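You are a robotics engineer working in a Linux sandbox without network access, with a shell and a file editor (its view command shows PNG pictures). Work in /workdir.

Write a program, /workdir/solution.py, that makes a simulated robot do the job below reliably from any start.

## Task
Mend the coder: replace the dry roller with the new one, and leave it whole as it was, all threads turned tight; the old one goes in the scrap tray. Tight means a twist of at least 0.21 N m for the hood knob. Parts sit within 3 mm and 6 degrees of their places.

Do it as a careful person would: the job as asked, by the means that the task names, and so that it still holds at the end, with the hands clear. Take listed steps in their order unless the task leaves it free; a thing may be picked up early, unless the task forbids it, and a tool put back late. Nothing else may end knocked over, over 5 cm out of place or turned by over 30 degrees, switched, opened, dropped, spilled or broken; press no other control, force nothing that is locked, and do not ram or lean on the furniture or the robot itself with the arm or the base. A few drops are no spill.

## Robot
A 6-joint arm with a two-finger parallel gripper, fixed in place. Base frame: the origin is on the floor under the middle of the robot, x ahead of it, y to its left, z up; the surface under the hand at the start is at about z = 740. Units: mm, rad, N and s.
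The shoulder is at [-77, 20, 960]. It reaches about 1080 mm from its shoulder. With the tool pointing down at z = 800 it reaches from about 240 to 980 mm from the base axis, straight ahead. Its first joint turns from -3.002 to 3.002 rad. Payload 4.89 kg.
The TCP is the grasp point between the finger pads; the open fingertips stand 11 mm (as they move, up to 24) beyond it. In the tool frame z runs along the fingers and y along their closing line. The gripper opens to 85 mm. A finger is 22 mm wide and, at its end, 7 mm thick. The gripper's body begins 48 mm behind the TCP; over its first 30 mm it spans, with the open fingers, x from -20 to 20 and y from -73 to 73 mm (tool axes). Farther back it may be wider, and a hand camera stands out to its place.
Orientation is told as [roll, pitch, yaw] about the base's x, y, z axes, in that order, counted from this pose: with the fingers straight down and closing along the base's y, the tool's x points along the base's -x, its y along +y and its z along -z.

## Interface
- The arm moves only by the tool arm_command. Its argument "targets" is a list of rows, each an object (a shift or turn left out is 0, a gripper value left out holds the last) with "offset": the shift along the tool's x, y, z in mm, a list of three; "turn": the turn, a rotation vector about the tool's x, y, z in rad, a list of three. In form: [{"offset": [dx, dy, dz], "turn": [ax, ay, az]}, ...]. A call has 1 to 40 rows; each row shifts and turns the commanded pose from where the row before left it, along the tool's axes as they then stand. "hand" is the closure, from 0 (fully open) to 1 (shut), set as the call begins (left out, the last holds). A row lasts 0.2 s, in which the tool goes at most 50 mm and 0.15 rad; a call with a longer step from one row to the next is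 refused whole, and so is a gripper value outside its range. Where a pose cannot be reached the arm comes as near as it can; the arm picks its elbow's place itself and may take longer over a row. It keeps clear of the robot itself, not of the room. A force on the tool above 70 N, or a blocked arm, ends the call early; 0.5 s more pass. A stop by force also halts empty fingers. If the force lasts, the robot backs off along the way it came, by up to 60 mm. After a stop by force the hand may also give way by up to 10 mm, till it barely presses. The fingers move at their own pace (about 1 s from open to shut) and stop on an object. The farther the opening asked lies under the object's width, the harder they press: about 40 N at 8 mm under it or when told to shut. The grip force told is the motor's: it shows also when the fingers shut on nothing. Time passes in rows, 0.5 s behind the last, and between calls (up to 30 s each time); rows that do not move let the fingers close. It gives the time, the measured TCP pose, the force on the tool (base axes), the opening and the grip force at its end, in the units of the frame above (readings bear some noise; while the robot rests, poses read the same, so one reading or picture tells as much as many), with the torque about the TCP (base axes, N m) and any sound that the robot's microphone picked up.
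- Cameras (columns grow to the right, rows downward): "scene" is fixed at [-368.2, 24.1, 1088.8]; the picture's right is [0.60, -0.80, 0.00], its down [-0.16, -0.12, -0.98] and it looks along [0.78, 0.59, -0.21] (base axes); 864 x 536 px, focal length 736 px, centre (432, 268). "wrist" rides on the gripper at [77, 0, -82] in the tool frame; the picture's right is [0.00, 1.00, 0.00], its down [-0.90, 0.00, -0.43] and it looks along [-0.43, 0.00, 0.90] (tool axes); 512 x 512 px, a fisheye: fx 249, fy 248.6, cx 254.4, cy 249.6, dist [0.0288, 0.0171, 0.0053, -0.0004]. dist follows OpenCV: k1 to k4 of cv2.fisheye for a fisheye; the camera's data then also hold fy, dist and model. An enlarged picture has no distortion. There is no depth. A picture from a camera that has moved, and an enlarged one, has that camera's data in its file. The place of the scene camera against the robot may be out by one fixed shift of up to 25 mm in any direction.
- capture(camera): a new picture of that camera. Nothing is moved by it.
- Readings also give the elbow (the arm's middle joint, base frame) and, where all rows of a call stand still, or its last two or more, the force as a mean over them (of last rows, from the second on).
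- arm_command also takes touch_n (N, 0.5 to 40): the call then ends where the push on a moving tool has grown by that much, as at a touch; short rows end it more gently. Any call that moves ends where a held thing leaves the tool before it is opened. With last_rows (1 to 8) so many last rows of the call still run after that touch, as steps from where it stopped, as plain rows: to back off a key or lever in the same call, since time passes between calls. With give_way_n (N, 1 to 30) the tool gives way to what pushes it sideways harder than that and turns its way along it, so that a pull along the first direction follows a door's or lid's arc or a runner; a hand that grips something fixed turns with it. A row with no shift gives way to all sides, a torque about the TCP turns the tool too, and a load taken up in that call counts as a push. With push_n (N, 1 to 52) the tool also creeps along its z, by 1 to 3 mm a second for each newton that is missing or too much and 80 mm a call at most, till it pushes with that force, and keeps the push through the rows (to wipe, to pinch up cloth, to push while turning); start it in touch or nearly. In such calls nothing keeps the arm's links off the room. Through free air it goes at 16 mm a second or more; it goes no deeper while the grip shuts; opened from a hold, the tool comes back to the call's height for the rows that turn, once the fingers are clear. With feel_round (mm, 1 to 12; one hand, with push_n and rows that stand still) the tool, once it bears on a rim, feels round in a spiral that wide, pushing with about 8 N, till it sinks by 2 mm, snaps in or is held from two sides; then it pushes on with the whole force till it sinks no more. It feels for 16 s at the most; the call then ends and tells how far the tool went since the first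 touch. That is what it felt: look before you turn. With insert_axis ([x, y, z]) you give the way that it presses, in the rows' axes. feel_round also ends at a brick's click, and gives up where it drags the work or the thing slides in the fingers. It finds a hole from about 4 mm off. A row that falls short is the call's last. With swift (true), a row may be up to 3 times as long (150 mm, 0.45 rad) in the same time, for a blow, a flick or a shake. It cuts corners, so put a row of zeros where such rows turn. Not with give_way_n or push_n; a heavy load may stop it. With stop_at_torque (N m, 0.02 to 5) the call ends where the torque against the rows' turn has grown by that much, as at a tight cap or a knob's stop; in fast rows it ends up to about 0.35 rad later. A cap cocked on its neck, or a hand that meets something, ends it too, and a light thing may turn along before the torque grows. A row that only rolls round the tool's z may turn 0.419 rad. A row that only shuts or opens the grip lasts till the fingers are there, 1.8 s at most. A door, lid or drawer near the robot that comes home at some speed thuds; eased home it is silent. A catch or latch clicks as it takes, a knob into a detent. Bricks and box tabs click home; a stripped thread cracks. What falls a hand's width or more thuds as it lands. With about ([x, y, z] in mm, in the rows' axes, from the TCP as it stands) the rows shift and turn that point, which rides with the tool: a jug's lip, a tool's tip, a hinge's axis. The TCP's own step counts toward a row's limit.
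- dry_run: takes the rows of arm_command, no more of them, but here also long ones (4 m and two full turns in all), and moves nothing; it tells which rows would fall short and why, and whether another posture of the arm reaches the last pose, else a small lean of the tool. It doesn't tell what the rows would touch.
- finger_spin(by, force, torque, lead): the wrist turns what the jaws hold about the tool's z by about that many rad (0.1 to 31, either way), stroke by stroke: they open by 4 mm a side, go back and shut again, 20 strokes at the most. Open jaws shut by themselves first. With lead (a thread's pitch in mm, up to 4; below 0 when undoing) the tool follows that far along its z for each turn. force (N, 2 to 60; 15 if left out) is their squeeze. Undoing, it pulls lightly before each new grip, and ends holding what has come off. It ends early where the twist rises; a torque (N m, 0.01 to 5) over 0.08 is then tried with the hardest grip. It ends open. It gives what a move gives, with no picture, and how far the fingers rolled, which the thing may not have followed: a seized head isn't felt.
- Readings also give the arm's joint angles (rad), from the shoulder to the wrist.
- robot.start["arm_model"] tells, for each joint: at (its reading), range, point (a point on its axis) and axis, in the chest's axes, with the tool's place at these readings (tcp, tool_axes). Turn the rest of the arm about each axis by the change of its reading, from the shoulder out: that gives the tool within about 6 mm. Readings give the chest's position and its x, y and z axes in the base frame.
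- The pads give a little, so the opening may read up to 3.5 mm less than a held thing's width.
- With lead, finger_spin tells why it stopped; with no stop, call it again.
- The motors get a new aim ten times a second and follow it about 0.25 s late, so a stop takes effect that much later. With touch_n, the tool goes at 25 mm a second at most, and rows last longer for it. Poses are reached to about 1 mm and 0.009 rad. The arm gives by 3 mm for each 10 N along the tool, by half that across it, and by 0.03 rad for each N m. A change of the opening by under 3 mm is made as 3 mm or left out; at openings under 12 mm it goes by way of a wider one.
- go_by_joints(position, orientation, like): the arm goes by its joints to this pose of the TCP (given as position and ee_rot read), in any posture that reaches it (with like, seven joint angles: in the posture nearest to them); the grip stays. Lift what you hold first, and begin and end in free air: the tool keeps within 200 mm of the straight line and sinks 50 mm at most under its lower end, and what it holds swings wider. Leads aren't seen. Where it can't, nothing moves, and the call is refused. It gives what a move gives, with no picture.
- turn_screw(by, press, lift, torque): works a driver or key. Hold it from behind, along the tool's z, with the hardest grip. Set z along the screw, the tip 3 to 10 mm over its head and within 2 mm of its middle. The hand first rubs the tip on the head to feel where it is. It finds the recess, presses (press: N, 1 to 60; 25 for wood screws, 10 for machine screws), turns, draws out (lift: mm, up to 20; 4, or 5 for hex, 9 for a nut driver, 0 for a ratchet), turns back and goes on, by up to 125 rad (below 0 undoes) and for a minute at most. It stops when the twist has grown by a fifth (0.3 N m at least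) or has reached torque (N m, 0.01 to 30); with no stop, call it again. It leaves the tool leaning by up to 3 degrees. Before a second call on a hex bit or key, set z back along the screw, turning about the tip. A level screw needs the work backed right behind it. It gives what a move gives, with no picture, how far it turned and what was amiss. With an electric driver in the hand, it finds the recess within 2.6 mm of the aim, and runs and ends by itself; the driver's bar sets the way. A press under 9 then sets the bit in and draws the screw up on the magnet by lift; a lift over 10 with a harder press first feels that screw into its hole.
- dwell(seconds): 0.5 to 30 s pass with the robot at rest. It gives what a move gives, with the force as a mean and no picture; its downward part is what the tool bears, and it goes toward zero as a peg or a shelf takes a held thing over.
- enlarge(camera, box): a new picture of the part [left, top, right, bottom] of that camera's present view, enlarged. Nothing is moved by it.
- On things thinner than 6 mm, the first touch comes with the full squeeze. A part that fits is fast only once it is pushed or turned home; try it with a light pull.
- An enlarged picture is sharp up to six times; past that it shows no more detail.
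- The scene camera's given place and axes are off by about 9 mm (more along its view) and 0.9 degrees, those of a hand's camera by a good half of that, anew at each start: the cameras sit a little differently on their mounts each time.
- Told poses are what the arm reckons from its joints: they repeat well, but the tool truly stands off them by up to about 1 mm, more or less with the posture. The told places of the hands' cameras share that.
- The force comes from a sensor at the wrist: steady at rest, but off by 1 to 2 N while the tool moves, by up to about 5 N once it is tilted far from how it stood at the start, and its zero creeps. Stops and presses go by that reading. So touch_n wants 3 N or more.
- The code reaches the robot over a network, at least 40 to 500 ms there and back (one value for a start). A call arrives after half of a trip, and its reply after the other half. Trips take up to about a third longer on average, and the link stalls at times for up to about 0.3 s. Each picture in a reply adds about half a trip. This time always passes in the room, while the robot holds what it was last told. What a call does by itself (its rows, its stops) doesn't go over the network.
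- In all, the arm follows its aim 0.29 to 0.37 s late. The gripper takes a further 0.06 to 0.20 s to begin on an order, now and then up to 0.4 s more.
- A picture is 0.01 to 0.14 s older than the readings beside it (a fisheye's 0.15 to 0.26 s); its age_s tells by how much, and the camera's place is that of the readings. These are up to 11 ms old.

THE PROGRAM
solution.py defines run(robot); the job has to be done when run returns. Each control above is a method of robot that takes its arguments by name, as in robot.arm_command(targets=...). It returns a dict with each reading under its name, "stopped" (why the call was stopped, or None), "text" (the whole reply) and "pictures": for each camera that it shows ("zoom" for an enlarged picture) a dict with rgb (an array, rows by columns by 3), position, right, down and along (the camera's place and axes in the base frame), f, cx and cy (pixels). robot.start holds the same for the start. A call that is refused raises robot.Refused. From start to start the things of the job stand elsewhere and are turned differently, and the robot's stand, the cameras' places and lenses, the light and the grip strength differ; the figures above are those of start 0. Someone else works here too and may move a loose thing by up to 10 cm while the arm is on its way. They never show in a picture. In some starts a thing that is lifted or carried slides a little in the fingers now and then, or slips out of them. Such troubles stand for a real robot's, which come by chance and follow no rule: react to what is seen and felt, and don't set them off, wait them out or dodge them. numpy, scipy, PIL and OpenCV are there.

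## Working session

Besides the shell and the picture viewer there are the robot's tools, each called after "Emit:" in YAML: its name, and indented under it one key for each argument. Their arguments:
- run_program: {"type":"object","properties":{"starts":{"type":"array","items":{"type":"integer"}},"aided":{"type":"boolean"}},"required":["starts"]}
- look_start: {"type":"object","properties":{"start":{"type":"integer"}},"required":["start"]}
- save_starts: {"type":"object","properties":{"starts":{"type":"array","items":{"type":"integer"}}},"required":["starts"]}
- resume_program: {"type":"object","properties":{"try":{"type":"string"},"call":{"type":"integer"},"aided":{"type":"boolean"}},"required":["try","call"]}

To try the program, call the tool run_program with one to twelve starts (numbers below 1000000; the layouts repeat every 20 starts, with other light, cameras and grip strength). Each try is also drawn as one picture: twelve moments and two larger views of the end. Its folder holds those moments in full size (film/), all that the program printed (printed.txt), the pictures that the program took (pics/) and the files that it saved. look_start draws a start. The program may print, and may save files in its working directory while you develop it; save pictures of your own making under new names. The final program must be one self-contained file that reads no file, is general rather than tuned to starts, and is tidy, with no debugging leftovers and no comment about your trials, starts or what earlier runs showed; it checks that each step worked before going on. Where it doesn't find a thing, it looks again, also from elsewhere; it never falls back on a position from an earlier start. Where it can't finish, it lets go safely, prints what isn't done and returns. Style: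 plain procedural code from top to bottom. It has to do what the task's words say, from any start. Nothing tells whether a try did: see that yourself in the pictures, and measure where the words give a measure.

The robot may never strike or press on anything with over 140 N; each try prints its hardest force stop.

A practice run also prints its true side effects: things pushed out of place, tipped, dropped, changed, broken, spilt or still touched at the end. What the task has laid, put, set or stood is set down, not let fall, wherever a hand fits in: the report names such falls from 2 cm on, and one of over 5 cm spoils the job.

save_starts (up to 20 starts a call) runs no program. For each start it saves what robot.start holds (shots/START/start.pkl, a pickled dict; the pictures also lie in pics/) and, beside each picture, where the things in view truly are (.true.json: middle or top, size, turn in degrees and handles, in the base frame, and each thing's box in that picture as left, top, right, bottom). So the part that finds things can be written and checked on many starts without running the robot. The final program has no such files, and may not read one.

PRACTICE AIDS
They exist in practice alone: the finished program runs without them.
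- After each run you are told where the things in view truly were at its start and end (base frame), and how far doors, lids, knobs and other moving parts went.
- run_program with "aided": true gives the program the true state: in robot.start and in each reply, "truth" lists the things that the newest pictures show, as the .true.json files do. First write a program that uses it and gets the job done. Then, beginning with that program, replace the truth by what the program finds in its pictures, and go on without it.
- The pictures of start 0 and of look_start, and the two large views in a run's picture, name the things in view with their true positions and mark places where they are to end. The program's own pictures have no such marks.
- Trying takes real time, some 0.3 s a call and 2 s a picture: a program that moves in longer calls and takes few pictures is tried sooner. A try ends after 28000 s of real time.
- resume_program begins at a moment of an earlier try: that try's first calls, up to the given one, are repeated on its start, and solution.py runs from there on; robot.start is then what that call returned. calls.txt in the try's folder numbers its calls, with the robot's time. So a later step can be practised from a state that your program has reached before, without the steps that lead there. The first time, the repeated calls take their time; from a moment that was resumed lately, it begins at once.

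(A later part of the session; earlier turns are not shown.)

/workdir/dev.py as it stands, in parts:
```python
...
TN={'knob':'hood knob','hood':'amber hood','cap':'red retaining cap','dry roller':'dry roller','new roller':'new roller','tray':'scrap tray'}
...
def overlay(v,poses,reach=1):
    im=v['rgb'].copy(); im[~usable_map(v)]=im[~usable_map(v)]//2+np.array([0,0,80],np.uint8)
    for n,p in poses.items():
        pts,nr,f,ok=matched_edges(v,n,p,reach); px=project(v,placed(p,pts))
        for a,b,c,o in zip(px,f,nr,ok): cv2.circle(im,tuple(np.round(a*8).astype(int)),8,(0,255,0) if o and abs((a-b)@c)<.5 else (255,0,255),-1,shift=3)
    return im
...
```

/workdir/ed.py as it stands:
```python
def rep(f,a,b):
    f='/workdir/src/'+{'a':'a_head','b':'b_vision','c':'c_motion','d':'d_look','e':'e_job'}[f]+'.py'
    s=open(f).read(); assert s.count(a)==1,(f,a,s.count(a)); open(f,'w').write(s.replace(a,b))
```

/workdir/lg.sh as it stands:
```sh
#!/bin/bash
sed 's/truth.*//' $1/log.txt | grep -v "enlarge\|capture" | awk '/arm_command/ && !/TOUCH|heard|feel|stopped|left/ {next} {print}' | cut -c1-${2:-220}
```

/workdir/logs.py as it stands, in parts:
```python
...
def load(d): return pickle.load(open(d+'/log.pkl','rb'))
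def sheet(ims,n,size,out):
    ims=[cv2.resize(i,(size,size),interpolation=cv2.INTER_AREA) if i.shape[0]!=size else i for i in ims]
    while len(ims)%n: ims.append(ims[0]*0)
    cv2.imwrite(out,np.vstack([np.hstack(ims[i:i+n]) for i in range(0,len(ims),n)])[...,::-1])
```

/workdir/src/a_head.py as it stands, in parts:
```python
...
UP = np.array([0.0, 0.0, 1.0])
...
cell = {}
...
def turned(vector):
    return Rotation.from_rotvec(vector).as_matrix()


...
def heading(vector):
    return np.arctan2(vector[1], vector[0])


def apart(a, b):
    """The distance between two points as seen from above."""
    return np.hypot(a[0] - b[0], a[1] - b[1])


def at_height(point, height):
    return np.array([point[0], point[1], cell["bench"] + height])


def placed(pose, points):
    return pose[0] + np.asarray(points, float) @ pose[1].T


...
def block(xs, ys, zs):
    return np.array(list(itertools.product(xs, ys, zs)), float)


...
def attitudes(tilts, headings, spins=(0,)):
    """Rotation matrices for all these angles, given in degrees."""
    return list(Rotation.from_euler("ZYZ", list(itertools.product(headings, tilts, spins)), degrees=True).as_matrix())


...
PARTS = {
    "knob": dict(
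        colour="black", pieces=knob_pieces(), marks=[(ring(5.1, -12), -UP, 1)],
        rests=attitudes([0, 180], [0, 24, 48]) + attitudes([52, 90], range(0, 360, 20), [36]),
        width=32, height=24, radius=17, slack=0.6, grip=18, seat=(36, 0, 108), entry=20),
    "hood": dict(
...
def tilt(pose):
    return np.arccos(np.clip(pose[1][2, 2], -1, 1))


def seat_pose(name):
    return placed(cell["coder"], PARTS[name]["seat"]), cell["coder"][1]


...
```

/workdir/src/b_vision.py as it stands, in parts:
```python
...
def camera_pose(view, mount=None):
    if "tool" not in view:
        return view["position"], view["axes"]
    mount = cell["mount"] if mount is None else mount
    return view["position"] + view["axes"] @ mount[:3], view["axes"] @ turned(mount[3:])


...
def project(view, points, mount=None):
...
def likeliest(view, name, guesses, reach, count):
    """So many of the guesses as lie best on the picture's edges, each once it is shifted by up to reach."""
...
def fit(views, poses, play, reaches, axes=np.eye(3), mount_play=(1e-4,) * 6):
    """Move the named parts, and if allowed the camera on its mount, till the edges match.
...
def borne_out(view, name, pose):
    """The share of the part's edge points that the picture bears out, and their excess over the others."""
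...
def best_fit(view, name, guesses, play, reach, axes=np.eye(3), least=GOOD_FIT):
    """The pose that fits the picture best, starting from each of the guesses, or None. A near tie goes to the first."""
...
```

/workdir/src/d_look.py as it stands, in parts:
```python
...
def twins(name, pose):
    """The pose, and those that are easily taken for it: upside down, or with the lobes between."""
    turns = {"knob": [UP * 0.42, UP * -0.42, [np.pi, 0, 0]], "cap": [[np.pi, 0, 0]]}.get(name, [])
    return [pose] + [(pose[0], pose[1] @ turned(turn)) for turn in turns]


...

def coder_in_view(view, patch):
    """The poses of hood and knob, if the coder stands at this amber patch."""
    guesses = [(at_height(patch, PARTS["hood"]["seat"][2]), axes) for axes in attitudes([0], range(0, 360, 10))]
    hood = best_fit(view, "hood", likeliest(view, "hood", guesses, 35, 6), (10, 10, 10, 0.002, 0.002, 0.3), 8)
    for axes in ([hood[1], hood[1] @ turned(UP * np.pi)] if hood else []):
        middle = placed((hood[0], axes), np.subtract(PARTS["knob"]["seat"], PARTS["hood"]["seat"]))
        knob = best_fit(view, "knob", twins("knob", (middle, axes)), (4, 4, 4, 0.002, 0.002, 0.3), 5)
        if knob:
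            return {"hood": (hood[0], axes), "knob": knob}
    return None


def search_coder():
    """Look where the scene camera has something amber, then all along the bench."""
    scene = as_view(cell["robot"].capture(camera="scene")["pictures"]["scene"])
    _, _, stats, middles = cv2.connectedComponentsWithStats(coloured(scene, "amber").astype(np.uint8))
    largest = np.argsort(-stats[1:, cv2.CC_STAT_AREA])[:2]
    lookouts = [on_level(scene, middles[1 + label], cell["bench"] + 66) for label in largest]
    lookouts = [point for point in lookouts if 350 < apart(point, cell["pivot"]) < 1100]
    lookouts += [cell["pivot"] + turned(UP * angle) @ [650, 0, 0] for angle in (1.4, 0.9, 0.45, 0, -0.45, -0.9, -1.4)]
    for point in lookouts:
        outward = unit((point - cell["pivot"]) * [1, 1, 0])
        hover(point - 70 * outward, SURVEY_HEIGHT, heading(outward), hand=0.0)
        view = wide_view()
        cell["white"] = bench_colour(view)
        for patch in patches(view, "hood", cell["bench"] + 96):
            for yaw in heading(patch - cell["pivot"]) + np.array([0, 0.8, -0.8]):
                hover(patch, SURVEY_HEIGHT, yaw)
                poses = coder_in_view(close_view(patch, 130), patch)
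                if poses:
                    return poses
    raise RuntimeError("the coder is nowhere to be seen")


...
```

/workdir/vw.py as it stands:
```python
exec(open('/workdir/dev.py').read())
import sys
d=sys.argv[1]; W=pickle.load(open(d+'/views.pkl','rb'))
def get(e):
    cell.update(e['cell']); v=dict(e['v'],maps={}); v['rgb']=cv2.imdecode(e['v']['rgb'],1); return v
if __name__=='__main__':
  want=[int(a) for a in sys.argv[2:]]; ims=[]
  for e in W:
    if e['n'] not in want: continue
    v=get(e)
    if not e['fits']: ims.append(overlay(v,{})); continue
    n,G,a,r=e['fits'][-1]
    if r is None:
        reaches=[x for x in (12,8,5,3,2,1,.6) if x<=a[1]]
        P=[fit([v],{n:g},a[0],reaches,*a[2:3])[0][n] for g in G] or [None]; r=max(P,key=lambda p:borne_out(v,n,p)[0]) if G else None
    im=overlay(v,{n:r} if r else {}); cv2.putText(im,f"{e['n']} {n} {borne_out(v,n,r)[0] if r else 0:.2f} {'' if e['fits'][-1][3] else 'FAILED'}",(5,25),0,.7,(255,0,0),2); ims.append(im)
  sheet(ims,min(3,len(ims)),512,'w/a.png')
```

Emit:
run_program:
  starts: [62,63,64,65,66,67,68,69,71,78,79,70]
  aided: true

```text
start 62: the program ran to its end; ended at 342 s after 110 calls; force stops 0; side effects: none; picture: runs/028_start62/film.png
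truly, at the start (base frame, mm): new roller middle [564.0, -297.0, 756.0], turned -174.0 degrees; amber hood middle [720.0, -284.0, 806.0], turned -90.0 degrees; hood knob middle [720.0, -320.0, 848.0], turned -90.0 degrees; scrap tray top [797.0, 8.0, 744.0], turned -112.0 degrees; scrap tray middle [797.0, 8.0, 755.0], turned -112.0 degrees
truly, at the end (base frame, mm): new roller middle [564.0, -297.0, 756.0], turned -174.0 degrees; amber hood middle [594.0, -485.0, 770.0], turned -90.0 degrees; red retaining cap middle [621.0, -60.0, 747.0], turned -91.0 degrees; hood knob middle [576.0, -174.0, 752.0], turned 28.0 degrees; dry roller middle [720.0, -278.0, 798.0], turned -90.0 degrees; scrap tray top [797.0, 8.0, 744.0], turned -112.0 degrees; scrap tray middle [797.0, 8.0, 755.0], turned -112.0 degrees; type set carton middle [1055.0, 65.0, 760.0], turned -86.0 degrees; coder log book middle [980.0, 240.0, 748.0], turned -96.0 degrees; leaflet middle [952.0, -348.0, 873.0], turned -107.0 degrees
CRASH KeyError('seat')

start 63: the program ran to its end; ended at 503 s after 152 calls; force stops 0; side effects: none; picture: runs/028_start63/film.png
truly, at the start (base frame, mm): new roller middle [576.0, -418.0, 756.0], turned 55.0 degrees; amber hood middle [670.0, -334.0, 806.0], turned -90.0 degrees; hood knob middle [670.0, -370.0, 848.0], turned -90.0 degrees; scrap tray top [515.0, -85.0, 744.0], turned -78.0 degrees
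truly, at the end (base frame, mm): new roller middle [576.0, -418.0, 756.0], turned 55.0 degrees; amber hood middle [459.0, -364.0, 770.0], turned -89.0 degrees; red retaining cap middle [546.0, -530.0, 747.0], turned -150.0 degrees; hood knob middle [527.0, -263.0, 752.0], turned -26.0 degrees; dry roller middle [670.0, -328.0, 798.0], turned -90.0 degrees; scrap tray top [515.0, -85.0, 744.0], turned -78.0 degrees; scrap tray middle [515.0, -85.0, 755.0], turned -78.0 degrees
Trying again: the hood slipped out of the fingers.
CRASH KeyError('seat')

start 64: the program ran to its end; ended at 333 s after 119 calls; force stops 0; side effects: none; picture: runs/028_start64/film.png
truly, at the start (base frame, mm): new roller middle [506.0, 512.0, 756.0], turned -119.0 degrees; amber hood middle [484.0, 620.0, 806.0], turned 0.0 degrees; hood knob middle [520.0, 620.0, 848.0], turned 0.0 degrees; dry roller middle [478.0, 620.0, 798.0], turned 0.0 degrees; scrap tray top [214.0, 710.0, 744.0], turned 20.0 degrees
truly, at the end (base frame, mm): new roller middle [506.0, 512.0, 756.0], turned -119.0 degrees; amber hood middle [252.0, 534.0, 770.0], turned 0.0 degrees; red retaining cap middle [606.0, 465.0, 747.0], turned 15.0 degrees; hood knob middle [393.0, 474.0, 752.0], turned 81.0 degrees; dry roller middle [478.0, 620.0, 798.0], turned 0.0 degrees; scrap tray top [214.0, 710.0, 744.0], turned 20.0 degrees; scrap tray middle [214.0, 710.0, 755.0], turned 20.0 degrees; type set carton middle [135.0, 955.0, 760.0], turned 4.0 degrees; coder log book middle [-40.0, 880.0, 748.0], turned -6.0 degrees; leaflet middle [551.0, 844.0, 873.0], turned 1.0 degrees
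CRASH KeyError('seat')

start 65: the program ran to its end; ended at 392 s after 119 calls; force stops 0; side effects: none; picture: runs/028_start65/film.png
truly, at the start (base frame, mm): new roller middle [349.0, 403.0, 756.0], turned -111.0 degrees; amber hood middle [334.0, 620.0, 806.0], turned 0.0 degrees; hood knob middle [370.0, 620.0, 848.0], turned 0.0 degrees; scrap tray top [58.0, 589.0, 744.0], turned -18.0 degrees
truly, at the end (base frame, mm): new roller middle [349.0, 403.0, 756.0], turned -111.0 degrees; amber hood middle [558.0, 522.0, 770.0], turned 0.0 degrees; red retaining cap middle [420.0, 488.0, 747.0], turned 20.0 degrees; hood knob middle [252.0, 475.0, 752.0], turned 109.0 degrees; dry roller middle [328.0, 620.0, 798.0], turned 0.0 degrees; scrap tray top [58.0, 589.0, 744.0], turned -18.0 degrees; scrap tray middle [58.0, 589.0, 755.0], turned -18.0 degrees; type set carton middle [-15.0, 955.0, 760.0], turned 4.0 degrees; coder log book middle [-190.0, 880.0, 748.0], turned -6.0 degrees; leaflet middle [374.0, 861.0, 873.0], turned 5.0 degrees
CRASH KeyError('seat')

start 66: the program ran to its end; ended at 354 s after 110 calls; force stops 0; side effects: none; picture: runs/028_start66/film.png
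truly, at the start (base frame, mm): new roller middle [732.0, 143.0, 756.0], turned -15.0 degrees; amber hood middle [710.0, 308.0, 806.0], turned -45.0 degrees; hood knob middle [735.0, 283.0, 848.0], turned -45.0 degrees; scrap tray top [594.0, 521.0, 744.0], turned -46.0 degrees
truly, at the end (base frame, mm): new roller middle [732.0, 143.0, 756.0], turned -15.0 degrees; amber hood middle [482.0, 377.0, 770.0], turned -45.0 degrees; red retaining cap middle [636.0, 147.0, 747.0], turned -15.0 degrees; hood knob middle [583.0, 228.0, 752.0], turned 58.0 degrees; dry roller middle [706.0, 313.0, 798.0], turned -45.0 degrees; scrap tray top [594.0, 521.0, 744.0], turned -46.0 degrees; scrap tray middle [594.0, 521.0, 755.0], turned -46.0 degrees; leaflet middle [915.0, 487.0, 873.0], turned -40.0 degrees; type set carton middle [700.0, 792.0, 760.0], turned -41.0 degrees; coder log book middle [523.0, 863.0, 748.0], turned -51.0 degrees
CRASH KeyError('seat')

start 67: the program ran to its end; ended at 431 s after 150 calls; force stops 0; side effects: none; picture: runs/028_start67/film.png
truly, at the start (base frame, mm): new roller middle [740.0, 121.0, 756.0], turned 134.0 degrees; amber hood middle [781.0, 238.0, 806.0], turned -45.0 degrees; hood knob middle [806.0, 212.0, 848.0], turned -45.0 degrees; dry roller middle [776.0, 242.0, 798.0], turned -45.0 degrees; scrap tray top [559.0, 389.0, 744.0], turned -80.0 degrees; scrap tray middle [559.0, 389.0, 755.0], turned -80.0 degrees
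truly, at the end (base frame, mm): new roller middle [740.0, 121.0, 756.0], turned 134.0 degrees; amber hood middle [621.0, 86.0, 770.0], turned -45.0 degrees; red retaining cap middle [786.0, 15.0, 747.0], turned -120.0 degrees; hood knob middle [607.0, 205.0, 752.0], turned 65.0 degrees; dry roller middle [776.0, 242.0, 798.0], turned -45.0 degrees; scrap tray top [559.0, 389.0, 744.0], turned -80.0 degrees; scrap tray middle [559.0, 389.0, 755.0], turned -80.0 degrees; leaflet middle [935.0, 380.0, 873.0], turned -51.0 degrees; type set carton middle [771.0, 721.0, 760.0], turned -41.0 degrees; coder log book middle [594.0, 792.0, 748.0], turned -51.0 degrees
Trying again: the hood slipped out of the fingers.
CRASH KeyError('seat')

start 68: the program ran to its end; ended at 1130 s after 703 calls; force stops 0; side effects: none; picture: runs/028_start68/film.png
truly, at the start (base frame, mm): new roller middle [520.0, 580.0, 756.0], turned -174.0 degrees; amber hood middle [384.0, 720.0, 806.0], turned 0.0 degrees; hood knob middle [420.0, 720.0, 848.0], turned 0.0 degrees; scrap tray top [163.0, 553.0, 744.0], turned 8.0 degrees
truly, at the end (base frame, mm): new roller middle [520.0, 580.0, 756.0], turned -174.0 degrees; amber hood middle [645.0, 621.0, 770.0], turned -15.0 degrees; red retaining cap middle [391.0, 579.0, 747.0], turned 45.0 degrees; dry roller middle [378.0, 720.0, 798.0], turned 0.0 degrees; scrap tray top [163.0, 553.0, 744.0], turned 8.0 degrees; scrap tray middle [163.0, 553.0, 755.0], turned 8.0 degrees
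Trying again: the knob slipped out of the fingers.
Trying again: the knob is nowhere to be seen.
Trying again: the knob is nowhere to be seen.
Trying again: the knob is nowhere to be seen.
Trying again: the knob is nowhere to be seen.
Trying again: the knob is nowhere to be seen.
Trying again: the knob is nowhere to be seen.
Trying again: the knob is nowhere to be seen.
CRASH KeyError('seat')

start 69: the program ran to its end; ended at 396 s after 147 calls; force stops 0; side effects: none; picture: runs/028_start69/film.png
truly, at the start (base frame, mm): new roller middle [688.0, -481.0, 756.0], turned 0.0 degrees; amber hood middle [720.0, -284.0, 806.0], turned -90.0 degrees; hood knob middle [720.0, -320.0, 848.0], turned -90.0 degrees; scrap tray top [681.0, -17.0, 744.0], turned -66.0 degrees
truly, at the end (base frame, mm): new roller middle [688.0, -481.0, 756.0], turned 0.0 degrees; amber hood middle [550.0, -367.0, 770.0], turned -107.0 degrees; red retaining cap middle [570.0, -122.0, 747.0], turned -90.0 degrees; hood knob middle [573.0, -236.0, 752.0], turned 21.0 degrees; dry roller middle [720.0, -278.0, 798.0], turned -90.0 degrees; scrap tray top [681.0, -17.0, 744.0], turned -66.0 degrees; scrap tray middle [681.0, -17.0, 755.0], turned -66.0 degrees; leaflet middle [946.0, -254.0, 873.0], turned -74.0 degrees; type set carton middle [1055.0, 65.0, 760.0], turned -86.0 degrees; coder log book middle [980.0, 240.0, 748.0], turned -96.0 degrees
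Trying again: the hood slipped out of the fingers.
CRASH KeyError('seat')

start 71: the program ran to its end; ended at 476 s after 159 calls; force stops 0; side effects: none; picture: runs/028_start71/film.png
truly, at the start (base frame, mm): new roller middle [551.0, 101.0, 756.0], turned -109.0 degrees; amber hood middle [710.0, 238.0, 806.0], turned -45.0 degrees; red retaining cap middle [706.0, 242.0, 822.0], turned -45.0 degrees; hood knob middle [735.0, 212.0, 848.0], turned -45.0 degrees; dry roller middle [706.0, 242.0, 798.0], turned -45.0 degrees; scrap tray top [477.0, 264.0, 744.0], turned -85.0 degrees; scrap tray middle [477.0, 264.0, 755.0], turned -85.0 degrees
truly, at the end (base frame, mm): new roller middle [551.0, 101.0, 756.0], turned -109.0 degrees; amber hood middle [600.0, -33.0, 770.0], turned -41.0 degrees; red retaining cap middle [647.0, 119.0, 747.0], turned -30.0 degrees; hood knob middle [715.0, 44.0, 752.0], turned 117.0 degrees; dry roller middle [706.0, 242.0, 798.0], turned -45.0 degrees; scrap tray top [477.0, 264.0, 744.0], turned -85.0 degrees; scrap tray middle [477.0, 264.0, 755.0], turned -85.0 degrees
Trying again: the hood slipped out of the fingers.
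Trying again: the hood slipped out of the fingers.
CRASH KeyError('seat')

start 78: the program ran to its end; ended at 347 s after 116 calls; force stops 0; side effects: none; picture: runs/028_start78/film.png
truly, at the start (base frame, mm): new roller middle [453.0, -479.0, 756.0], turned 54.0 degrees; amber hood middle [620.0, -334.0, 806.0], turned -90.0 degrees; hood knob middle [620.0, -370.0, 848.0], turned -90.0 degrees; scrap tray top [546.0, -103.0, 744.0], turned -117.0 degrees
truly, at the end (base frame, mm): new roller middle [453.0, -479.0, 756.0], turned 54.0 degrees; amber hood middle [572.0, -559.0, 770.0], turned -75.0 degrees; red retaining cap middle [501.0, -388.0, 747.0], turned -120.0 degrees; hood knob middle [484.0, -305.0, 752.0], turned -26.0 degrees; dry roller middle [620.0, -328.0, 798.0], turned -90.0 degrees; scrap tray top [546.0, -103.0, 744.0], turned -117.0 degrees; scrap tray middle [546.0, -103.0, 755.0], turned -117.0 degrees; leaflet middle [887.0, -304.0, 873.0], turned -87.0 degrees
CRASH KeyError('seat')

start 79: the program ran to its end; ended at 371 s after 124 calls; force stops 0; side effects: none; picture: runs/028_start79/film.png
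truly, at the start (base frame, mm): new roller middle [248.0, -639.0, 756.0], turned -86.0 degrees; amber hood middle [379.0, -639.0, 806.0], turned -135.0 degrees; hood knob middle [354.0, -665.0, 848.0], turned -135.0 degrees; dry roller middle [383.0, -635.0, 798.0], turned -135.0 degrees; scrap tray top [632.0, -502.0, 744.0], turned -170.0 degrees
truly, at the end (base frame, mm): new roller middle [248.0, -639.0, 756.0], turned -86.0 degrees; amber hood middle [385.0, -340.0, 770.0], turned -170.0 degrees; red retaining cap middle [376.0, -459.0, 747.0], turned -135.0 degrees; hood knob middle [296.0, -524.0, 752.0], turned -76.0 degrees; dry roller middle [383.0, -635.0, 798.0], turned -135.0 degrees; scrap tray top [632.0, -502.0, 744.0], turned -170.0 degrees; scrap tray middle [632.0, -502.0, 755.0], turned -170.0 degrees; type set carton middle [863.0, -629.0, 760.0], turned -131.0 degrees; coder log book middle [933.0, -453.0, 748.0], turned -141.0 degrees; leaflet middle [510.0, -849.0, 873.0], turned -144.0 degrees
Trying again: the hood slipped out of the fingers.
CRASH KeyError('seat')

start 70: the program ran to its end; ended at 428 s after 187 calls; force stops 0; side effects: none; picture: runs/028_start70/film.png
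truly, at the start (base frame, mm): new roller middle [765.0, -112.0, 756.0], turned -52.0 degrees; amber hood middle [670.0, 166.0, 806.0], turned -90.0 degrees; hood knob middle [670.0, 130.0, 848.0], turned -90.0 degrees; dry roller middle [670.0, 172.0, 798.0], turned -90.0 degrees; scrap tray top [679.0, 477.0, 744.0], turned -67.0 degrees
truly, at the end (base frame, mm): new roller middle [765.0, -112.0, 756.0], turned -52.0 degrees; amber hood middle [572.0, -37.0, 770.0], turned -90.0 degrees; red retaining cap middle [587.0, 132.0, 747.0], turned 105.0 degrees; hood knob middle [536.0, 209.0, 752.0], turned 44.0 degrees; dry roller middle [670.0, 172.0, 798.0], turned -90.0 degrees; scrap tray top [679.0, 477.0, 744.0], turned -67.0 degrees; scrap tray middle [679.0, 477.0, 755.0], turned -67.0 degrees; leaflet middle [911.0, 207.0, 873.0], turned -99.0 degrees; type set carton middle [1005.0, 515.0, 760.0], turned -86.0 degrees; coder log book middle [930.0, 690.0, 748.0], turned -96.0 degrees
Trying again: the coder is not made out from close by.
Trying again: the coder is not made out from close by.
Trying again: the coder is not made out from close by.
Trying again: the cap slipped out of the fingers.
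CRASH KeyError('seat')
```

```bash
cd /workdir && cat > e16.py <<'EOF'
from ed import rep
rep('a','''    return apart(pose[0], seat_pose(name)[0]) < 4 and pose[0][2] < seat_pose(name)[0][2] + 12 and tilt(pose) < 0.2
''','''    if name == "tray":
        return False
    return apart(pose[0], seat_pose(name)[0]) < 4 and pose[0][2] < seat_pose(name)[0][2] + 12 and tilt(pose) < 0.2
''')
EOF
python e16.py; ./lg.sh runs/028_start70 150 | head -50; awk '/DROPPED knob/{f=1} f' runs/028_start68/log.txt | sed "s/truth.*\(('hood knob[^)]*)\).*/\1/; s/truth.*//" | grep -v "dry_run\|None\|patches\|arm_command" | grep "hood knob\|fit\|!!" | cut -c1-170 | awk '/hood knob/{if(c++>3) next} {print}' | head -40
```

```text
measure_coder
   patches -> [[655.0, 177.0, 836.0], [851.0, 242.0, 836.0], [657.0, 183.0, 836.0]]
   fit 7 hood 6 from [662.9 163.3 806. ][-90.   0.   0.] -> [668.8 160.3 792.4][-89.7   0.    0. ] 0.71 0.3s
   fit 7 knob 4 from [669.  124.3 834.4][-89.7   0.    0. ] -> None  0.3s
   fit 7 knob 4 from [668.5 196.3 834.4][90.3 -0.  -0. ] -> None  0.2s
   fit 10 hood 6 from [666.3 158.  806. ][-90.   0.   0.] -> [669.6 156.8 793.8][-89.6  -0.    0. ] 0.76 0.1s
   fit 10 knob 4 from [669.9 120.8 835.8][-89.6  -0.    0. ] -> [666.9 122.4 844.9][-109.3   -0.     0. ] 0.71 0.1s
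   fit 13 hood 6 from [669.6 156.8 806. ][90.  0.  0.] -> [668.4 155.5 815. ][90.4 -0.  -0. ] 0.94 0.4s
   fit 13 knob 4 from [668.2 191.5 857. ][90.4 -0.  -0. ] -> None  0.1s
   fit 13 knob 4 from [668.6 119.5 857. ][-89.6   0.    0. ] -> [668.6 119.5 857.6][-107.6    0.     0. ] 1.00 0.2s
   fit 16 hood 6 from [669.4 185.2 806. ][90.  0.  0.] -> None  0.1s
!! measure_coder the coder is not made out from close by
measure_coder
   patches -> [[655.0, 177.0, 836.0], [850.0, 242.0, 836.0], [643.0, 156.0, 836.0], [657.0, 183.0, 836.0]]
   fit 26 hood 6 from [667.8 160.8 806. ][-90.   0.   0.] -> [668.7 160.2 791.9][-89.6   0.    0. ] 0.70 0.2s
   fit 26 knob 4 from [669.  124.2 833.9][-89.6   0.    0. ] -> None  0.1s
   fit 26 knob 4 from [668.5 196.2 833.9][90.4 -0.  -0. ] -> None  0.1s
   fit 29 hood 6 from [669.7 156.4 806. ][-90.   0.   0.] -> [669.5 156.7 793.7][-89.6   0.    0. ] 0.75 0.6s
   fit 29 knob 4 from [669.7 120.7 835.7][-89.6   0.    0. ] -> None  0.8s
   fit 29 knob 4 from [669.2 192.7 835.7][90.4 -0.  -0. ] -> None  0.7s
   fit 32 hood 6 from [668.6 169.6 806. ][-90.   0.   0.] -> [669.9 172.5 792.5][90.4 -0.  -0. ] 0.73 0.2s
   fit 32 knob 4 from [669.6 208.5 834.5][90.4 -0.  -0. ] -> None  0.2s
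   fit 32 knob 4 from [670.1 136.5 834.5][-89.6   0.    0. ] -> None  0.1s
   fit 35 hood 6 from [830.5 216.  806. ][-100.    0.    0.] -> None  0.1s
   fit 38 hood 6 from [840.  213.3 806. ][-100.    0.    0.] -> None  0.3s
   fit 41 hood 6 from [839.5 269.4 806. ][-100.    0.    0.] -> None  0.1s
   fit 44 hood 6 from [665.4 166.2 806. ][-90.   0.   0.] -> [659.9 164.2 815. ][90.4  0.   0. ] 0.90 0.4s
   fit 44 knob 4 from [659.7 200.2 857. ][90.4  0.   0. ] -> None  0.3s
   fit 44 knob 4 from [660.1 128.2 857. ][-89.6  -0.   -0. ] -> [661.5 128.2 854.3][-107.9   -0.    -0. ] 0.82 0.2s
   fit 47 hood 6 from [671.5 164.2 806. ][90.  0.  0.] -> [668.5 155.5 814.7][90.4  0.   0. ] 0.93 0.2s
   fit 47 knob 4 from [668.3 191.5 856.7][90.4  0.   0. ] -> None  0.2s
   fit 47 knob 4 from [668.7 119.5 856.7][-89.6  -0.   -0. ] -> [668.7 119.5 857.2][-107.5   -0.    -0. ] 1.00 0.1s
   fit 50 hood 6 from [674.4 186.  806. ][90.  0.  0.] -> None  0.2s
!! measure_coder the coder is not made out from close by
measure_coder
   patches -> [[655.0, 178.0, 836.0], [850.0, 243.0, 836.0], [656.0, 183.0, 836.0]]
   fit 60 hood 6 from [663.  163.6 806. ][-90.   0.   0.] -> [660.1 164.1 814.9][-89.7  -0.   -0. ] 0.84 0.2s
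   fit 60 knob 4 from [660.3 128.1 856.9][-89.7  -0.   -0. ] -> [661.8 127.7 854.2][-106.8   -0.    -0. ] 0.90 0.1s
   fit 63 hood 6 from [671.7 164.1 806. ][90.  0.  0.] -> [668.7 155.9 815. ][90.4  0.   0. ] 0.93 0.2s
   fit 63 knob 4 from [668.5 191.9 857. ][90.4  0.   0. ] -> None  0.1s
   fit 63 knob 4 from [669.  119.9 857. ][-89.6  -0.   -0. ] -> [668.9 119.9 857.5][-107.5   -0.    -0. ] 1.00 0.1s
   fit 66 hood 6 from [671.  185.7 806. ][90.  0.  0.] -> None  0.1s
!! measure_coder the coder is not made out from close by
measure_coder
   patches -> [[655.0, 178.0, 836.0], [851.0, 242.0, 836.0], [657.0, 183.0, 836.0]]
   fit 76 hood 6 from [664.3 160.3 806. ][-90.   0.   0.] -> [668.4 160.4 792.2][-89.6   0.    0. ] 0.69 0.1s
   fit 76 knob 4 from [668.7 124.4 834.2][-89.6   0.    0. ] -> None  0.1s
   fit 76 knob 4 from [668.2 196.4 834.2][90.4 -0.  -0. ] -> None  0.1s
   fit 79 hood 6 from [670.1 157.  806. ][-90.   0.   0.] -> [669.4 156.8 794. ][-89.6  -0.    0. ] 0.77 0.1s
   fit 79 knob 4 from [669.6 120.9 836. ][-89.6  -0.    0. ] -> None  0.1s
!! DROPPED knob [372.9, 637.6, 925.5]
!! lower_onto the knob slipped out of the fingers
!! park the knob slipped out of the fingers
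!! take_off the knob slipped out of the fingers
      56 enlarge [176, 216, 341, 381] ('hood knob', [122.0, 191.0, 60.0], 97.0, 56)
      57 capture  ('hood knob', [122.0, 191.0, 60.0], 97.0, 56)
      58 enlarge [157, 14, 254, 112] ('hood knob', [122.0, 191.0, 60.0], 97.0, 56)
      61 capture  ('hood knob', [122.0, 191.0, 60.0], 97.0, 56)
   fit 85 knob 36 from [506.6 579.4 754.8][20. 52. 36.] -> [508.5 579.4 753.4][-103.4   97.    40.5] 0.67 0.7s
   fit 131 knob 40 from [333.3 785.6 848.3][48.  0.  0.] -> [385.3 799.6 792.1][ 7.1 43.4 37. ] 0.75 0.8s
!! locate the knob is nowhere to be seen
!! take_off the knob is nowhere to be seen
   fit 140 knob 40 from [384.5 754.9 850.8][ 0. 52. 36.] -> [393.8 768.6 830.3][-179.1  101.2   33.8] 0.65 1.2s
!! locate the knob is nowhere to be seen
!! take_off the knob is nowhere to be seen
   fit 241 knob 40 from [370.  773.1 850.8][100.  52.  36.] -> [396.3 797.  790.5][100.   88.8  31.5] 0.75 1.0s
   fit 293 knob 40 from [319.9 723.1 790.8][-20.  52.  36.] -> [304.1 734.  850.8][169.1  86.   33.9] 0.86 1.0s
!! locate the knob is nowhere to be seen
!! take_off the knob is nowhere to be seen
   fit 313 knob 40 from [590.7 160.5 755.1][-160.   90.   36.] -> [591.3 162.  754.9][-139.8   91.    34.8] 0.71 1.0s
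   fit 336 knob 40 from [358.9 771.4 831.1][180.  90.  36.] -> [358.7 771.5 831. ][-177.7   82.2   39. ] 0.96 1.1s
!! locate the knob is nowhere to be seen
!! take_off the knob is nowhere to be seen
   fit 409 knob 36 from [508.1 586.  754.8][-20.  52.  36.] -> [511.8 584.  753.1][-140.3    8.7  144. ] 0.79 0.9s
!! locate the knob is nowhere to be seen
!! take_off the knob is nowhere to be seen
   fit 485 knob 40 from [-289.9  348.1  755.1][-80.  90.  36.] -> [-290.8  347.8  755.5][-83.   90.2  30.1] 0.67 1.1s
!! locate the knob is nowhere to be seen
!! take_off the knob is nowhere to be seen
!! locate the knob is nowhere to be seen
!! take_off the knob is nowhere to be seen
   fit 637 knob 40 from [335.  740.5 754.8][40. 52. 36.] -> [307.7 687.7 832.8][-38.   95.8  31.9] 0.77 0.7s
   fit 643 knob 40 from [512.4 588.  754.8][-40.  52.  36.] -> [518.4 582.8 754.6][141.4  91.4  39.6] 0.67 1.1s
   fit 646 hood 1 from [384.1 719.5 806.3][0.4 0.  0. ] -> [383.7 719.9 806.4][ 0.5  0.  -0. ] 0.93 0.0s
   fit 650 hood 1 from [383.7 719.9 806.4][ 0.5  0.  -0. ] -> [384.3 719.6 806.4][ 0.4 -0.  -0. ] 0.94 0.0s
   fit 652 hood 1 from [384.3 719.6 806.4][ 0.4 -0.  -0. ] -> [385.2 719.7 806.4][ 0.4 -0.  -0. ] 0.83 0.0s
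   fit 654 hood 1 from [385.2 719.7 806.4][ 0.4 -0.  -0. ] -> [384.  719.3 806.4][ 0.3 -0.  -0. ] 0.81 0.0s
   fit 659 hood 13 from [384.1 719.2 920. ][ 0.1 -0.   0.2] -> [384.  719.  922.3][-175.3    2.1  175.3] 0.87 0.3s
   fit 662 hood 1 from [645.3 620.3 921.8][-14.5  -0.2  -0.1] -> [645.6 620.5 921.6][-14.6   0.   -0.1] 0.91 0.0s
   fit 664 hood 1 from [645.9 620.6 795.6][-14.9   0.   -0.1] -> [645.6 620.6 795.4][-15.    0.2  -0.1] 0.93 0.1s
```

```bash
cd /workdir && cat > t32.py <<'EOF'
import sys,glob; A=sys.argv[1:]; sys.argv=['','runs/020_start13']
exec(open('vw.py').read().split("if __name__")[0]); exec(open('src/c_motion.py').read()); exec(open('src/d_look.py').read())
W=pickle.load(open('runs/'+A[0]+'/views.pkl','rb')); ims=[]
for k in A[1:]:
    e=[e for e in W if e['n']==int(k)][0]; v=get(e); cell.pop('coder',None)
    n,G,a,r=e['fits'][0]
    P=[fit([v],{n:g},a[0],(8,5,3,2,1,.6))[0][n] for g in G]
    for g,p in zip(G,P): print(k,g[0].round(),round(np.degrees(heading(g[1][:,0]))),'->',p[0].round(1),np.round(borne_out(v,n,p),2))
    p=max(P,key=lambda p:borne_out(v,n,p)[1]); ims.append(overlay(v,{n:p}))
sheet(ims,3,512,'w/a.png')
EOF
python t32.py 028_start70 7 10 13 16 50 66; grep "coder \[" runs/028_start70/log.txt
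```

```text
7 [663. 163. 806.] -90 -> [668.6 160.3 792.6] [ 0.71 15.  ]
7 [663. 163. 806.] 90 -> [668.6 160.4 792.5] [ 0.72 18.  ]
7 [668. 161. 806.] -80 -> [668.6 160.4 792.5] [ 0.7 13. ]
7 [668. 161. 806.] 80 -> [669.8 162.9 800. ] [   0.16 -199.  ]
7 [668. 161. 806.] -100 -> [668.3 164.1 806. ] [   0.19 -198.  ]
7 [668. 161. 806.] 100 -> [668.6 160.4 792.5] [ 0.71 17.  ]
10 [666. 158. 806.] -90 -> [669.5 156.7 794.3] [ 0.77 38.  ]
10 [666. 158. 806.] 90 -> [669.5 156.8 794.2] [ 0.74 29.  ]
10 [665. 155. 806.] -80 -> [669.5 156.7 794.2] [ 0.76 37.  ]
10 [665. 155. 806.] 100 -> [669.5 156.8 794.3] [ 0.74 28.  ]
10 [666. 158. 806.] -100 -> [669.5 156.8 794.3] [ 0.77 38.  ]
10 [665. 155. 806.] 80 -> [669.5 156.8 794.2] [ 0.74 28.  ]
13 [670. 157. 806.] 90 -> [668.4 155.5 815.3] [  0.94 191.  ]
13 [670. 153. 806.] -90 -> [668.4 155.5 815. ] [  0.92 175.  ]
13 [673. 153. 806.] -100 -> [674.2 153.4 809.1] [   0.11 -379.  ]
13 [666. 153. 806.] -80 -> [668.4 155.5 815. ] [  0.92 174.  ]
13 [673. 153. 806.] 80 -> [674.2 153.5 809.1] [   0.11 -361.  ]
13 [666. 153. 806.] 100 -> [668.4 155.5 815.3] [  0.94 190.  ]
16 [669. 185. 806.] 90 -> [671.  179.4 815.1] [  0.65 -15.  ]
16 [669. 185. 806.] -90 -> [671.  179.4 815.1] [ 0.66 -5.  ]
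16 [677. 185. 806.] -100 -> [675.4 181.  804.2] [   0.12 -389.  ]
16 [669. 185. 806.] -80 -> [671.  179.4 815.1] [ 0.66 -4.  ]
16 [677. 185. 806.] 80 -> [676.3 188.3 804.4] [   0.05 -448.  ]
16 [669. 185. 806.] 100 -> [671.  179.4 815. ] [  0.65 -12.  ]
50 [674. 186. 806.] 90 -> [671.1 180.5 814.8] [  0.62 -32.  ]
50 [675. 183. 806.] -90 -> [671.1 180.4 814.7] [  0.64 -19.  ]
50 [674. 189. 806.] 80 -> [676.6 191.9 803.7] [   0.05 -395.  ]
50 [678. 189. 806.] -100 -> [677.1 191.8 802.9] [   0.05 -383.  ]
50 [671. 189. 806.] -80 -> [671.  194.4 814.7] [   0.51 -108.  ]
50 [671. 189. 806.] 100 -> [671.  191.8 814.7] [  0.53 -92.  ]
66 [671. 186. 806.] 90 -> [671.1 180.3 814.8] [  0.61 -33.  ]
66 [671. 182. 806.] -90 -> [671.1 180.2 814.8] [  0.63 -21.  ]
66 [675. 189. 806.] 80 -> [676.3 190.7 803.2] [   0.06 -371.  ]
66 [678. 189. 806.] -100 -> [676.8 191.9 805.3] [   0.07 -386.  ]
66 [671. 189. 806.] -80 -> [670.9 198.1 814.9] [   0.51 -106.  ]
66 [671. 189. 806.] 100 -> [671.  191.5 814.8] [  0.52 -99.  ]
   coder [669.9 165.3 740. ][-89.6   0.    0. ] [-1.86  3.75 12.28 -0.01  0.    0.  ]
```

View /workdir/w/a.png

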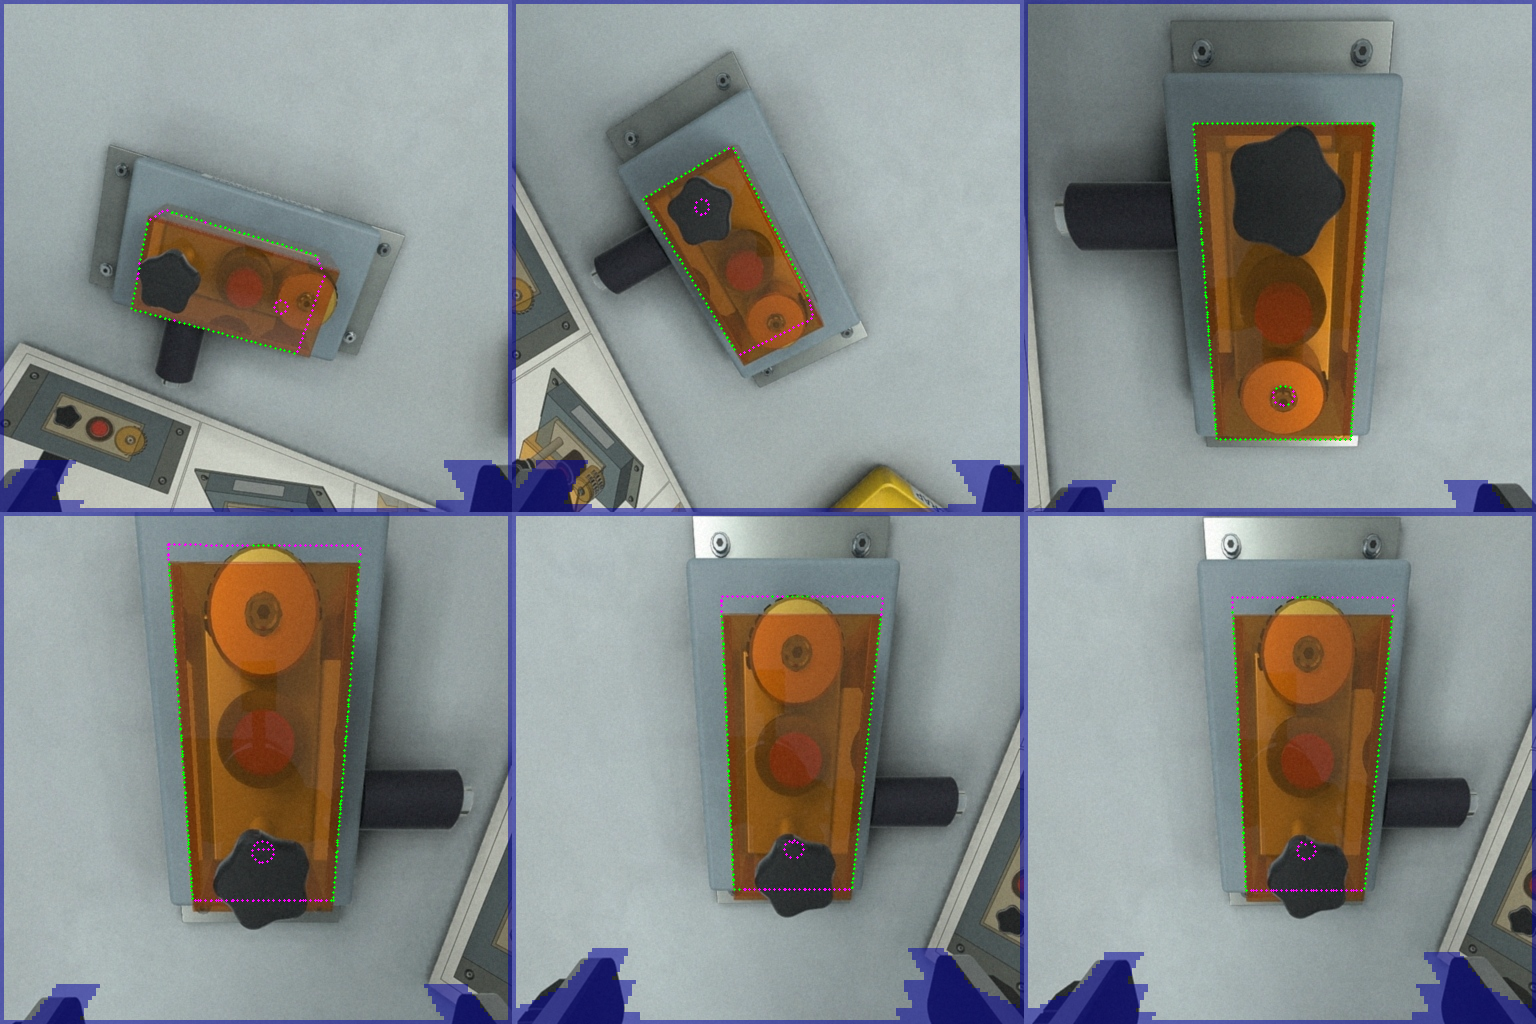

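```bash
cd /workdir && cat > t33.py <<'EOF'
import sys,glob; A=sys.argv[1:]; sys.argv=['','runs/020_start13']
exec(open('vw.py').read().split("if __name__")[0]); exec(open('src/c_motion.py').read()); exec(open('src/d_look.py').read())
import re
from multiprocessing import Pool
def one(d):
    rng=np.random.default_rng(int(d.split('start')[1])); out=[]
    W=pickle.load(open(d+'/views.pkl','rb'))
    M=[e['cell']['mount'] for e in W if e['cell'].get('coder')][0]
    E=[e for e in W if not e['cell'].get('coder') and e['fits'] and e['fits'][0][0]=='hood']
    for e in E[:1]+E[-2:]:
        t=[t for t in e['truth'] if t['name']==TN['hood']][0]; c=np.array(t['centre'])
        for rep in range(2):
            v=get(e); cell.pop('coder',None); cell['mount']=np.zeros(6); cell['bench']=740.
            err=np.append(rng.normal(0,[3.5,3.5,7]),rng.normal(0,.006,3))
            v['position'],v['axes']=camera_pose(v,M+err)
            r=coder_in_view(v,c+np.append(rng.normal(0,8,2),30))
            ok=r is not None and r['hood'][1][:,0]@turned(UP*np.radians(t['yaw']))[:,0]>.99
            if ok:
                vt=dict(v); vt['position'],vt['axes']=camera_pose(get(e),M); cell['mount']=np.zeros(6)
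                tp=c,turned(UP*np.radians(t['yaw'])); k=block((-56,56),(-28,28),(30,))
                miss=np.abs(project(v,placed(r['hood'],k))-project(vt,placed(tp,k))).max()*np.linalg.norm(c-v['position'])/v['f']
            out.append((d[5:],e['n'],err[:3].round().tolist(),'none' if r is None else 'flip' if not ok else 'off' if miss>3.5 else 'ok'))
    return out
R=sum(Pool(8).map(one,sorted(glob.glob('runs/02[2478]_*'))),[])
from collections import Counter
print(Counter(r[3] for r in R)); print([r for r in R if r[3]!='ok'][:14])
EOF
nproc; time python t33.py
```

```text
2
Counter({'ok': 247, 'none': 40, 'off': 1})
[('022_start27', 13, [-0.0, -4.0, 2.0], 'none'), ('022_start29', 10, [1.0, -8.0, -12.0], 'none'), ('022_start29', 13, [-2.0, -2.0, -15.0], 'none'), ('022_start31', 7, [-1.0, 1.0, 4.0], 'none'), ('022_start31', 13, [-3.0, 0.0, 7.0], 'none'), ('022_start32', 13, [1.0, -4.0, -9.0], 'none'), ('022_start33', 7, [6.0, 1.0, -8.0], 'none'), ('024_start36', 7, [-3.0, 1.0, 5.0], 'none'), ('024_start36', 13, [6.0, -2.0, -13.0], 'none'), ('024_start37', 7, [3.0, -2.0, -9.0], 'off'), ('024_start37', 7, [2.0, 5.0, -10.0], 'none'), ('024_start40', 7, [-4.0, -4.0, -5.0], 'none'), ('024_start40', 7, [-3.0, -2.0, 1.0], 'none'), ('024_start44', 7, [5.0, 0.0, 2.0], 'none')]
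real	1m1.792s
user	2m0.656s
sys	0m1.335s
```

```bash
cd /workdir && cat > e17.py <<'EOF'
from ed import rep
s=open('src/d_look.py').read()
a=s.index('def coder_in_view('); b=s.index('def search_coder(')
rep('d',s[a:b],'''def coder_in_view(view, patch):
    """The poses of hood and knob, if the coder stands at this amber patch."""
    guesses = []
    for higher in (0, -10, 10, -20, 20):
        middle = at_height(patch, PARTS["hood"]["seat"][2] + higher)
        guesses += likeliest(view, "hood", [(middle, axes) for axes in attitudes([0], range(0, 180, 6))], 35, 2)
    hood = best_fit(view, "hood", guesses, (10, 10, 10, 0.002, 0.002, 0.3), 8, least=0.55)
    for axes in ([hood[1], hood[1] @ turned(UP * np.pi)] if hood else []):
        middle = placed((hood[0], axes), np.subtract(PARTS["knob"]["seat"], PARTS["hood"]["seat"]))
        knob = best_fit(view, "knob", twins("knob", (middle, axes)), (4, 4, 4, 0.002, 0.002, 0.3), 5)
        if knob:
            return {"hood": (hood[0], axes), "knob": knob}
    return None


''')
EOF
python e17.py; time python t33.py
```

```text
Counter({'ok': 240, 'none': 42, 'off': 6})
[('022_start23', 7, [2.0, 1.0, -0.0], 'none'), ('022_start24', 7, [5.0, 1.0, -8.0], 'none'), ('022_start27', 7, [4.0, 3.0, 7.0], 'none'), ('022_start27', 7, [-2.0, -4.0, -3.0], 'none'), ('022_start27', 13, [-0.0, -4.0, 2.0], 'off'), ('022_start28', 7, [-4.0, 0.0, -2.0], 'none'), ('022_start28', 7, [1.0, -2.0, 7.0], 'none'), ('022_start29', 13, [-2.0, -2.0, -15.0], 'none'), ('022_start31', 7, [-1.0, 1.0, 4.0], 'none'), ('022_start31', 13, [-3.0, 0.0, 7.0], 'none'), ('024_start36', 7, [-4.0, -1.0, -2.0], 'none'), ('024_start36', 7, [-3.0, 1.0, 5.0], 'none'), ('024_start39', 13, [-1.0, -2.0, -2.0], 'none'), ('024_start40', 7, [-4.0, -4.0, -5.0], 'none')]
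real	1m59.169s
user	3m52.497s
sys	0m3.197s
```

```bash
cd /workdir && cat > t34.py <<'EOF'
exec(open('t33.py').read().split('def one')[0])
_bf=best_fit; LOG=[]
def best_fit(v,n,G,play,reach,**k):
    r=_bf(v,n,G,play,reach,**k); q=r or _bf(v,n,G,play,reach,least=-1); LOG.append((n,q,r is not None,borne_out(v,n,q)[0] if q else 0)); return r
ims=[]
for d in sorted(glob.glob('runs/02[2478]_*')):
    rng=np.random.default_rng(int(d.split('start')[1]))
    W=pickle.load(open(d+'/views.pkl','rb'))
    M=[e['cell']['mount'] for e in W if e['cell'].get('coder')][0]
    E=[e for e in W if not e['cell'].get('coder') and e['fits'] and e['fits'][0][0]=='hood']
    for e in E[:1]+E[-2:]:
        t=[t for t in e['truth'] if t['name']==TN['hood']][0]; c=np.array(t['centre'])
        for rep in range(2):
            v=get(e); cell.pop('coder',None); cell['mount']=np.zeros(6); cell['bench']=740.
            err=np.append(rng.normal(0,[3.5,3.5,7]),rng.normal(0,.006,3))
            v['position'],v['axes']=camera_pose(v,M+err); LOG.clear()
            r=coder_in_view(v,c+np.append(rng.normal(0,8,2),30))
            if r is None and not (ims and ims[-1][0]==(d,e['n'])):
                print(d,e['n'],[(n,ok,round(s,2)) for n,q,ok,s in LOG]); P={'hood':LOG[0][1]}
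                if len(LOG)>1: P['knob']=max(LOG[1:],key=lambda x:x[3])[1]
                ims.append(((d,e['n']),overlay(v,{k:p for k,p in P.items() if p})))
    if len(ims)>=8: break
sheet([i[1] for i in ims[:8]],4,380,'w/a.png')
EOF
python t34.py
```

```text
runs/022_start23 7 [('hood', True, np.float64(0.75)), ('knob', False, 0.0), ('knob', False, np.float64(0.17))]
runs/022_start24 7 [('hood', True, np.float64(0.75)), ('knob', False, 0.0), ('knob', False, np.float64(0.13))]
runs/022_start27 7 [('hood', True, np.float64(0.72)), ('knob', False, 0.0), ('knob', False, np.float64(0.3))]
runs/022_start28 7 [('hood', True, np.float64(0.68)), ('knob', False, np.float64(0.15)), ('knob', False, 0.0)]
runs/022_start29 13 [('hood', True, np.float64(0.62)), ('knob', False, 0.0), ('knob', False, np.float64(0.4))]
runs/022_start31 7 [('hood', True, np.float64(0.72)), ('knob', False, 0.0), ('knob', False, np.float64(0.27))]
runs/022_start31 13 [('hood', True, np.float64(0.62)), ('knob', False, 0.0), ('knob', False, np.float64(0.28))]
runs/024_start36 7 [('hood', True, np.float64(0.72)), ('knob', False, 0.0), ('knob', False, np.float64(0.23))]
```

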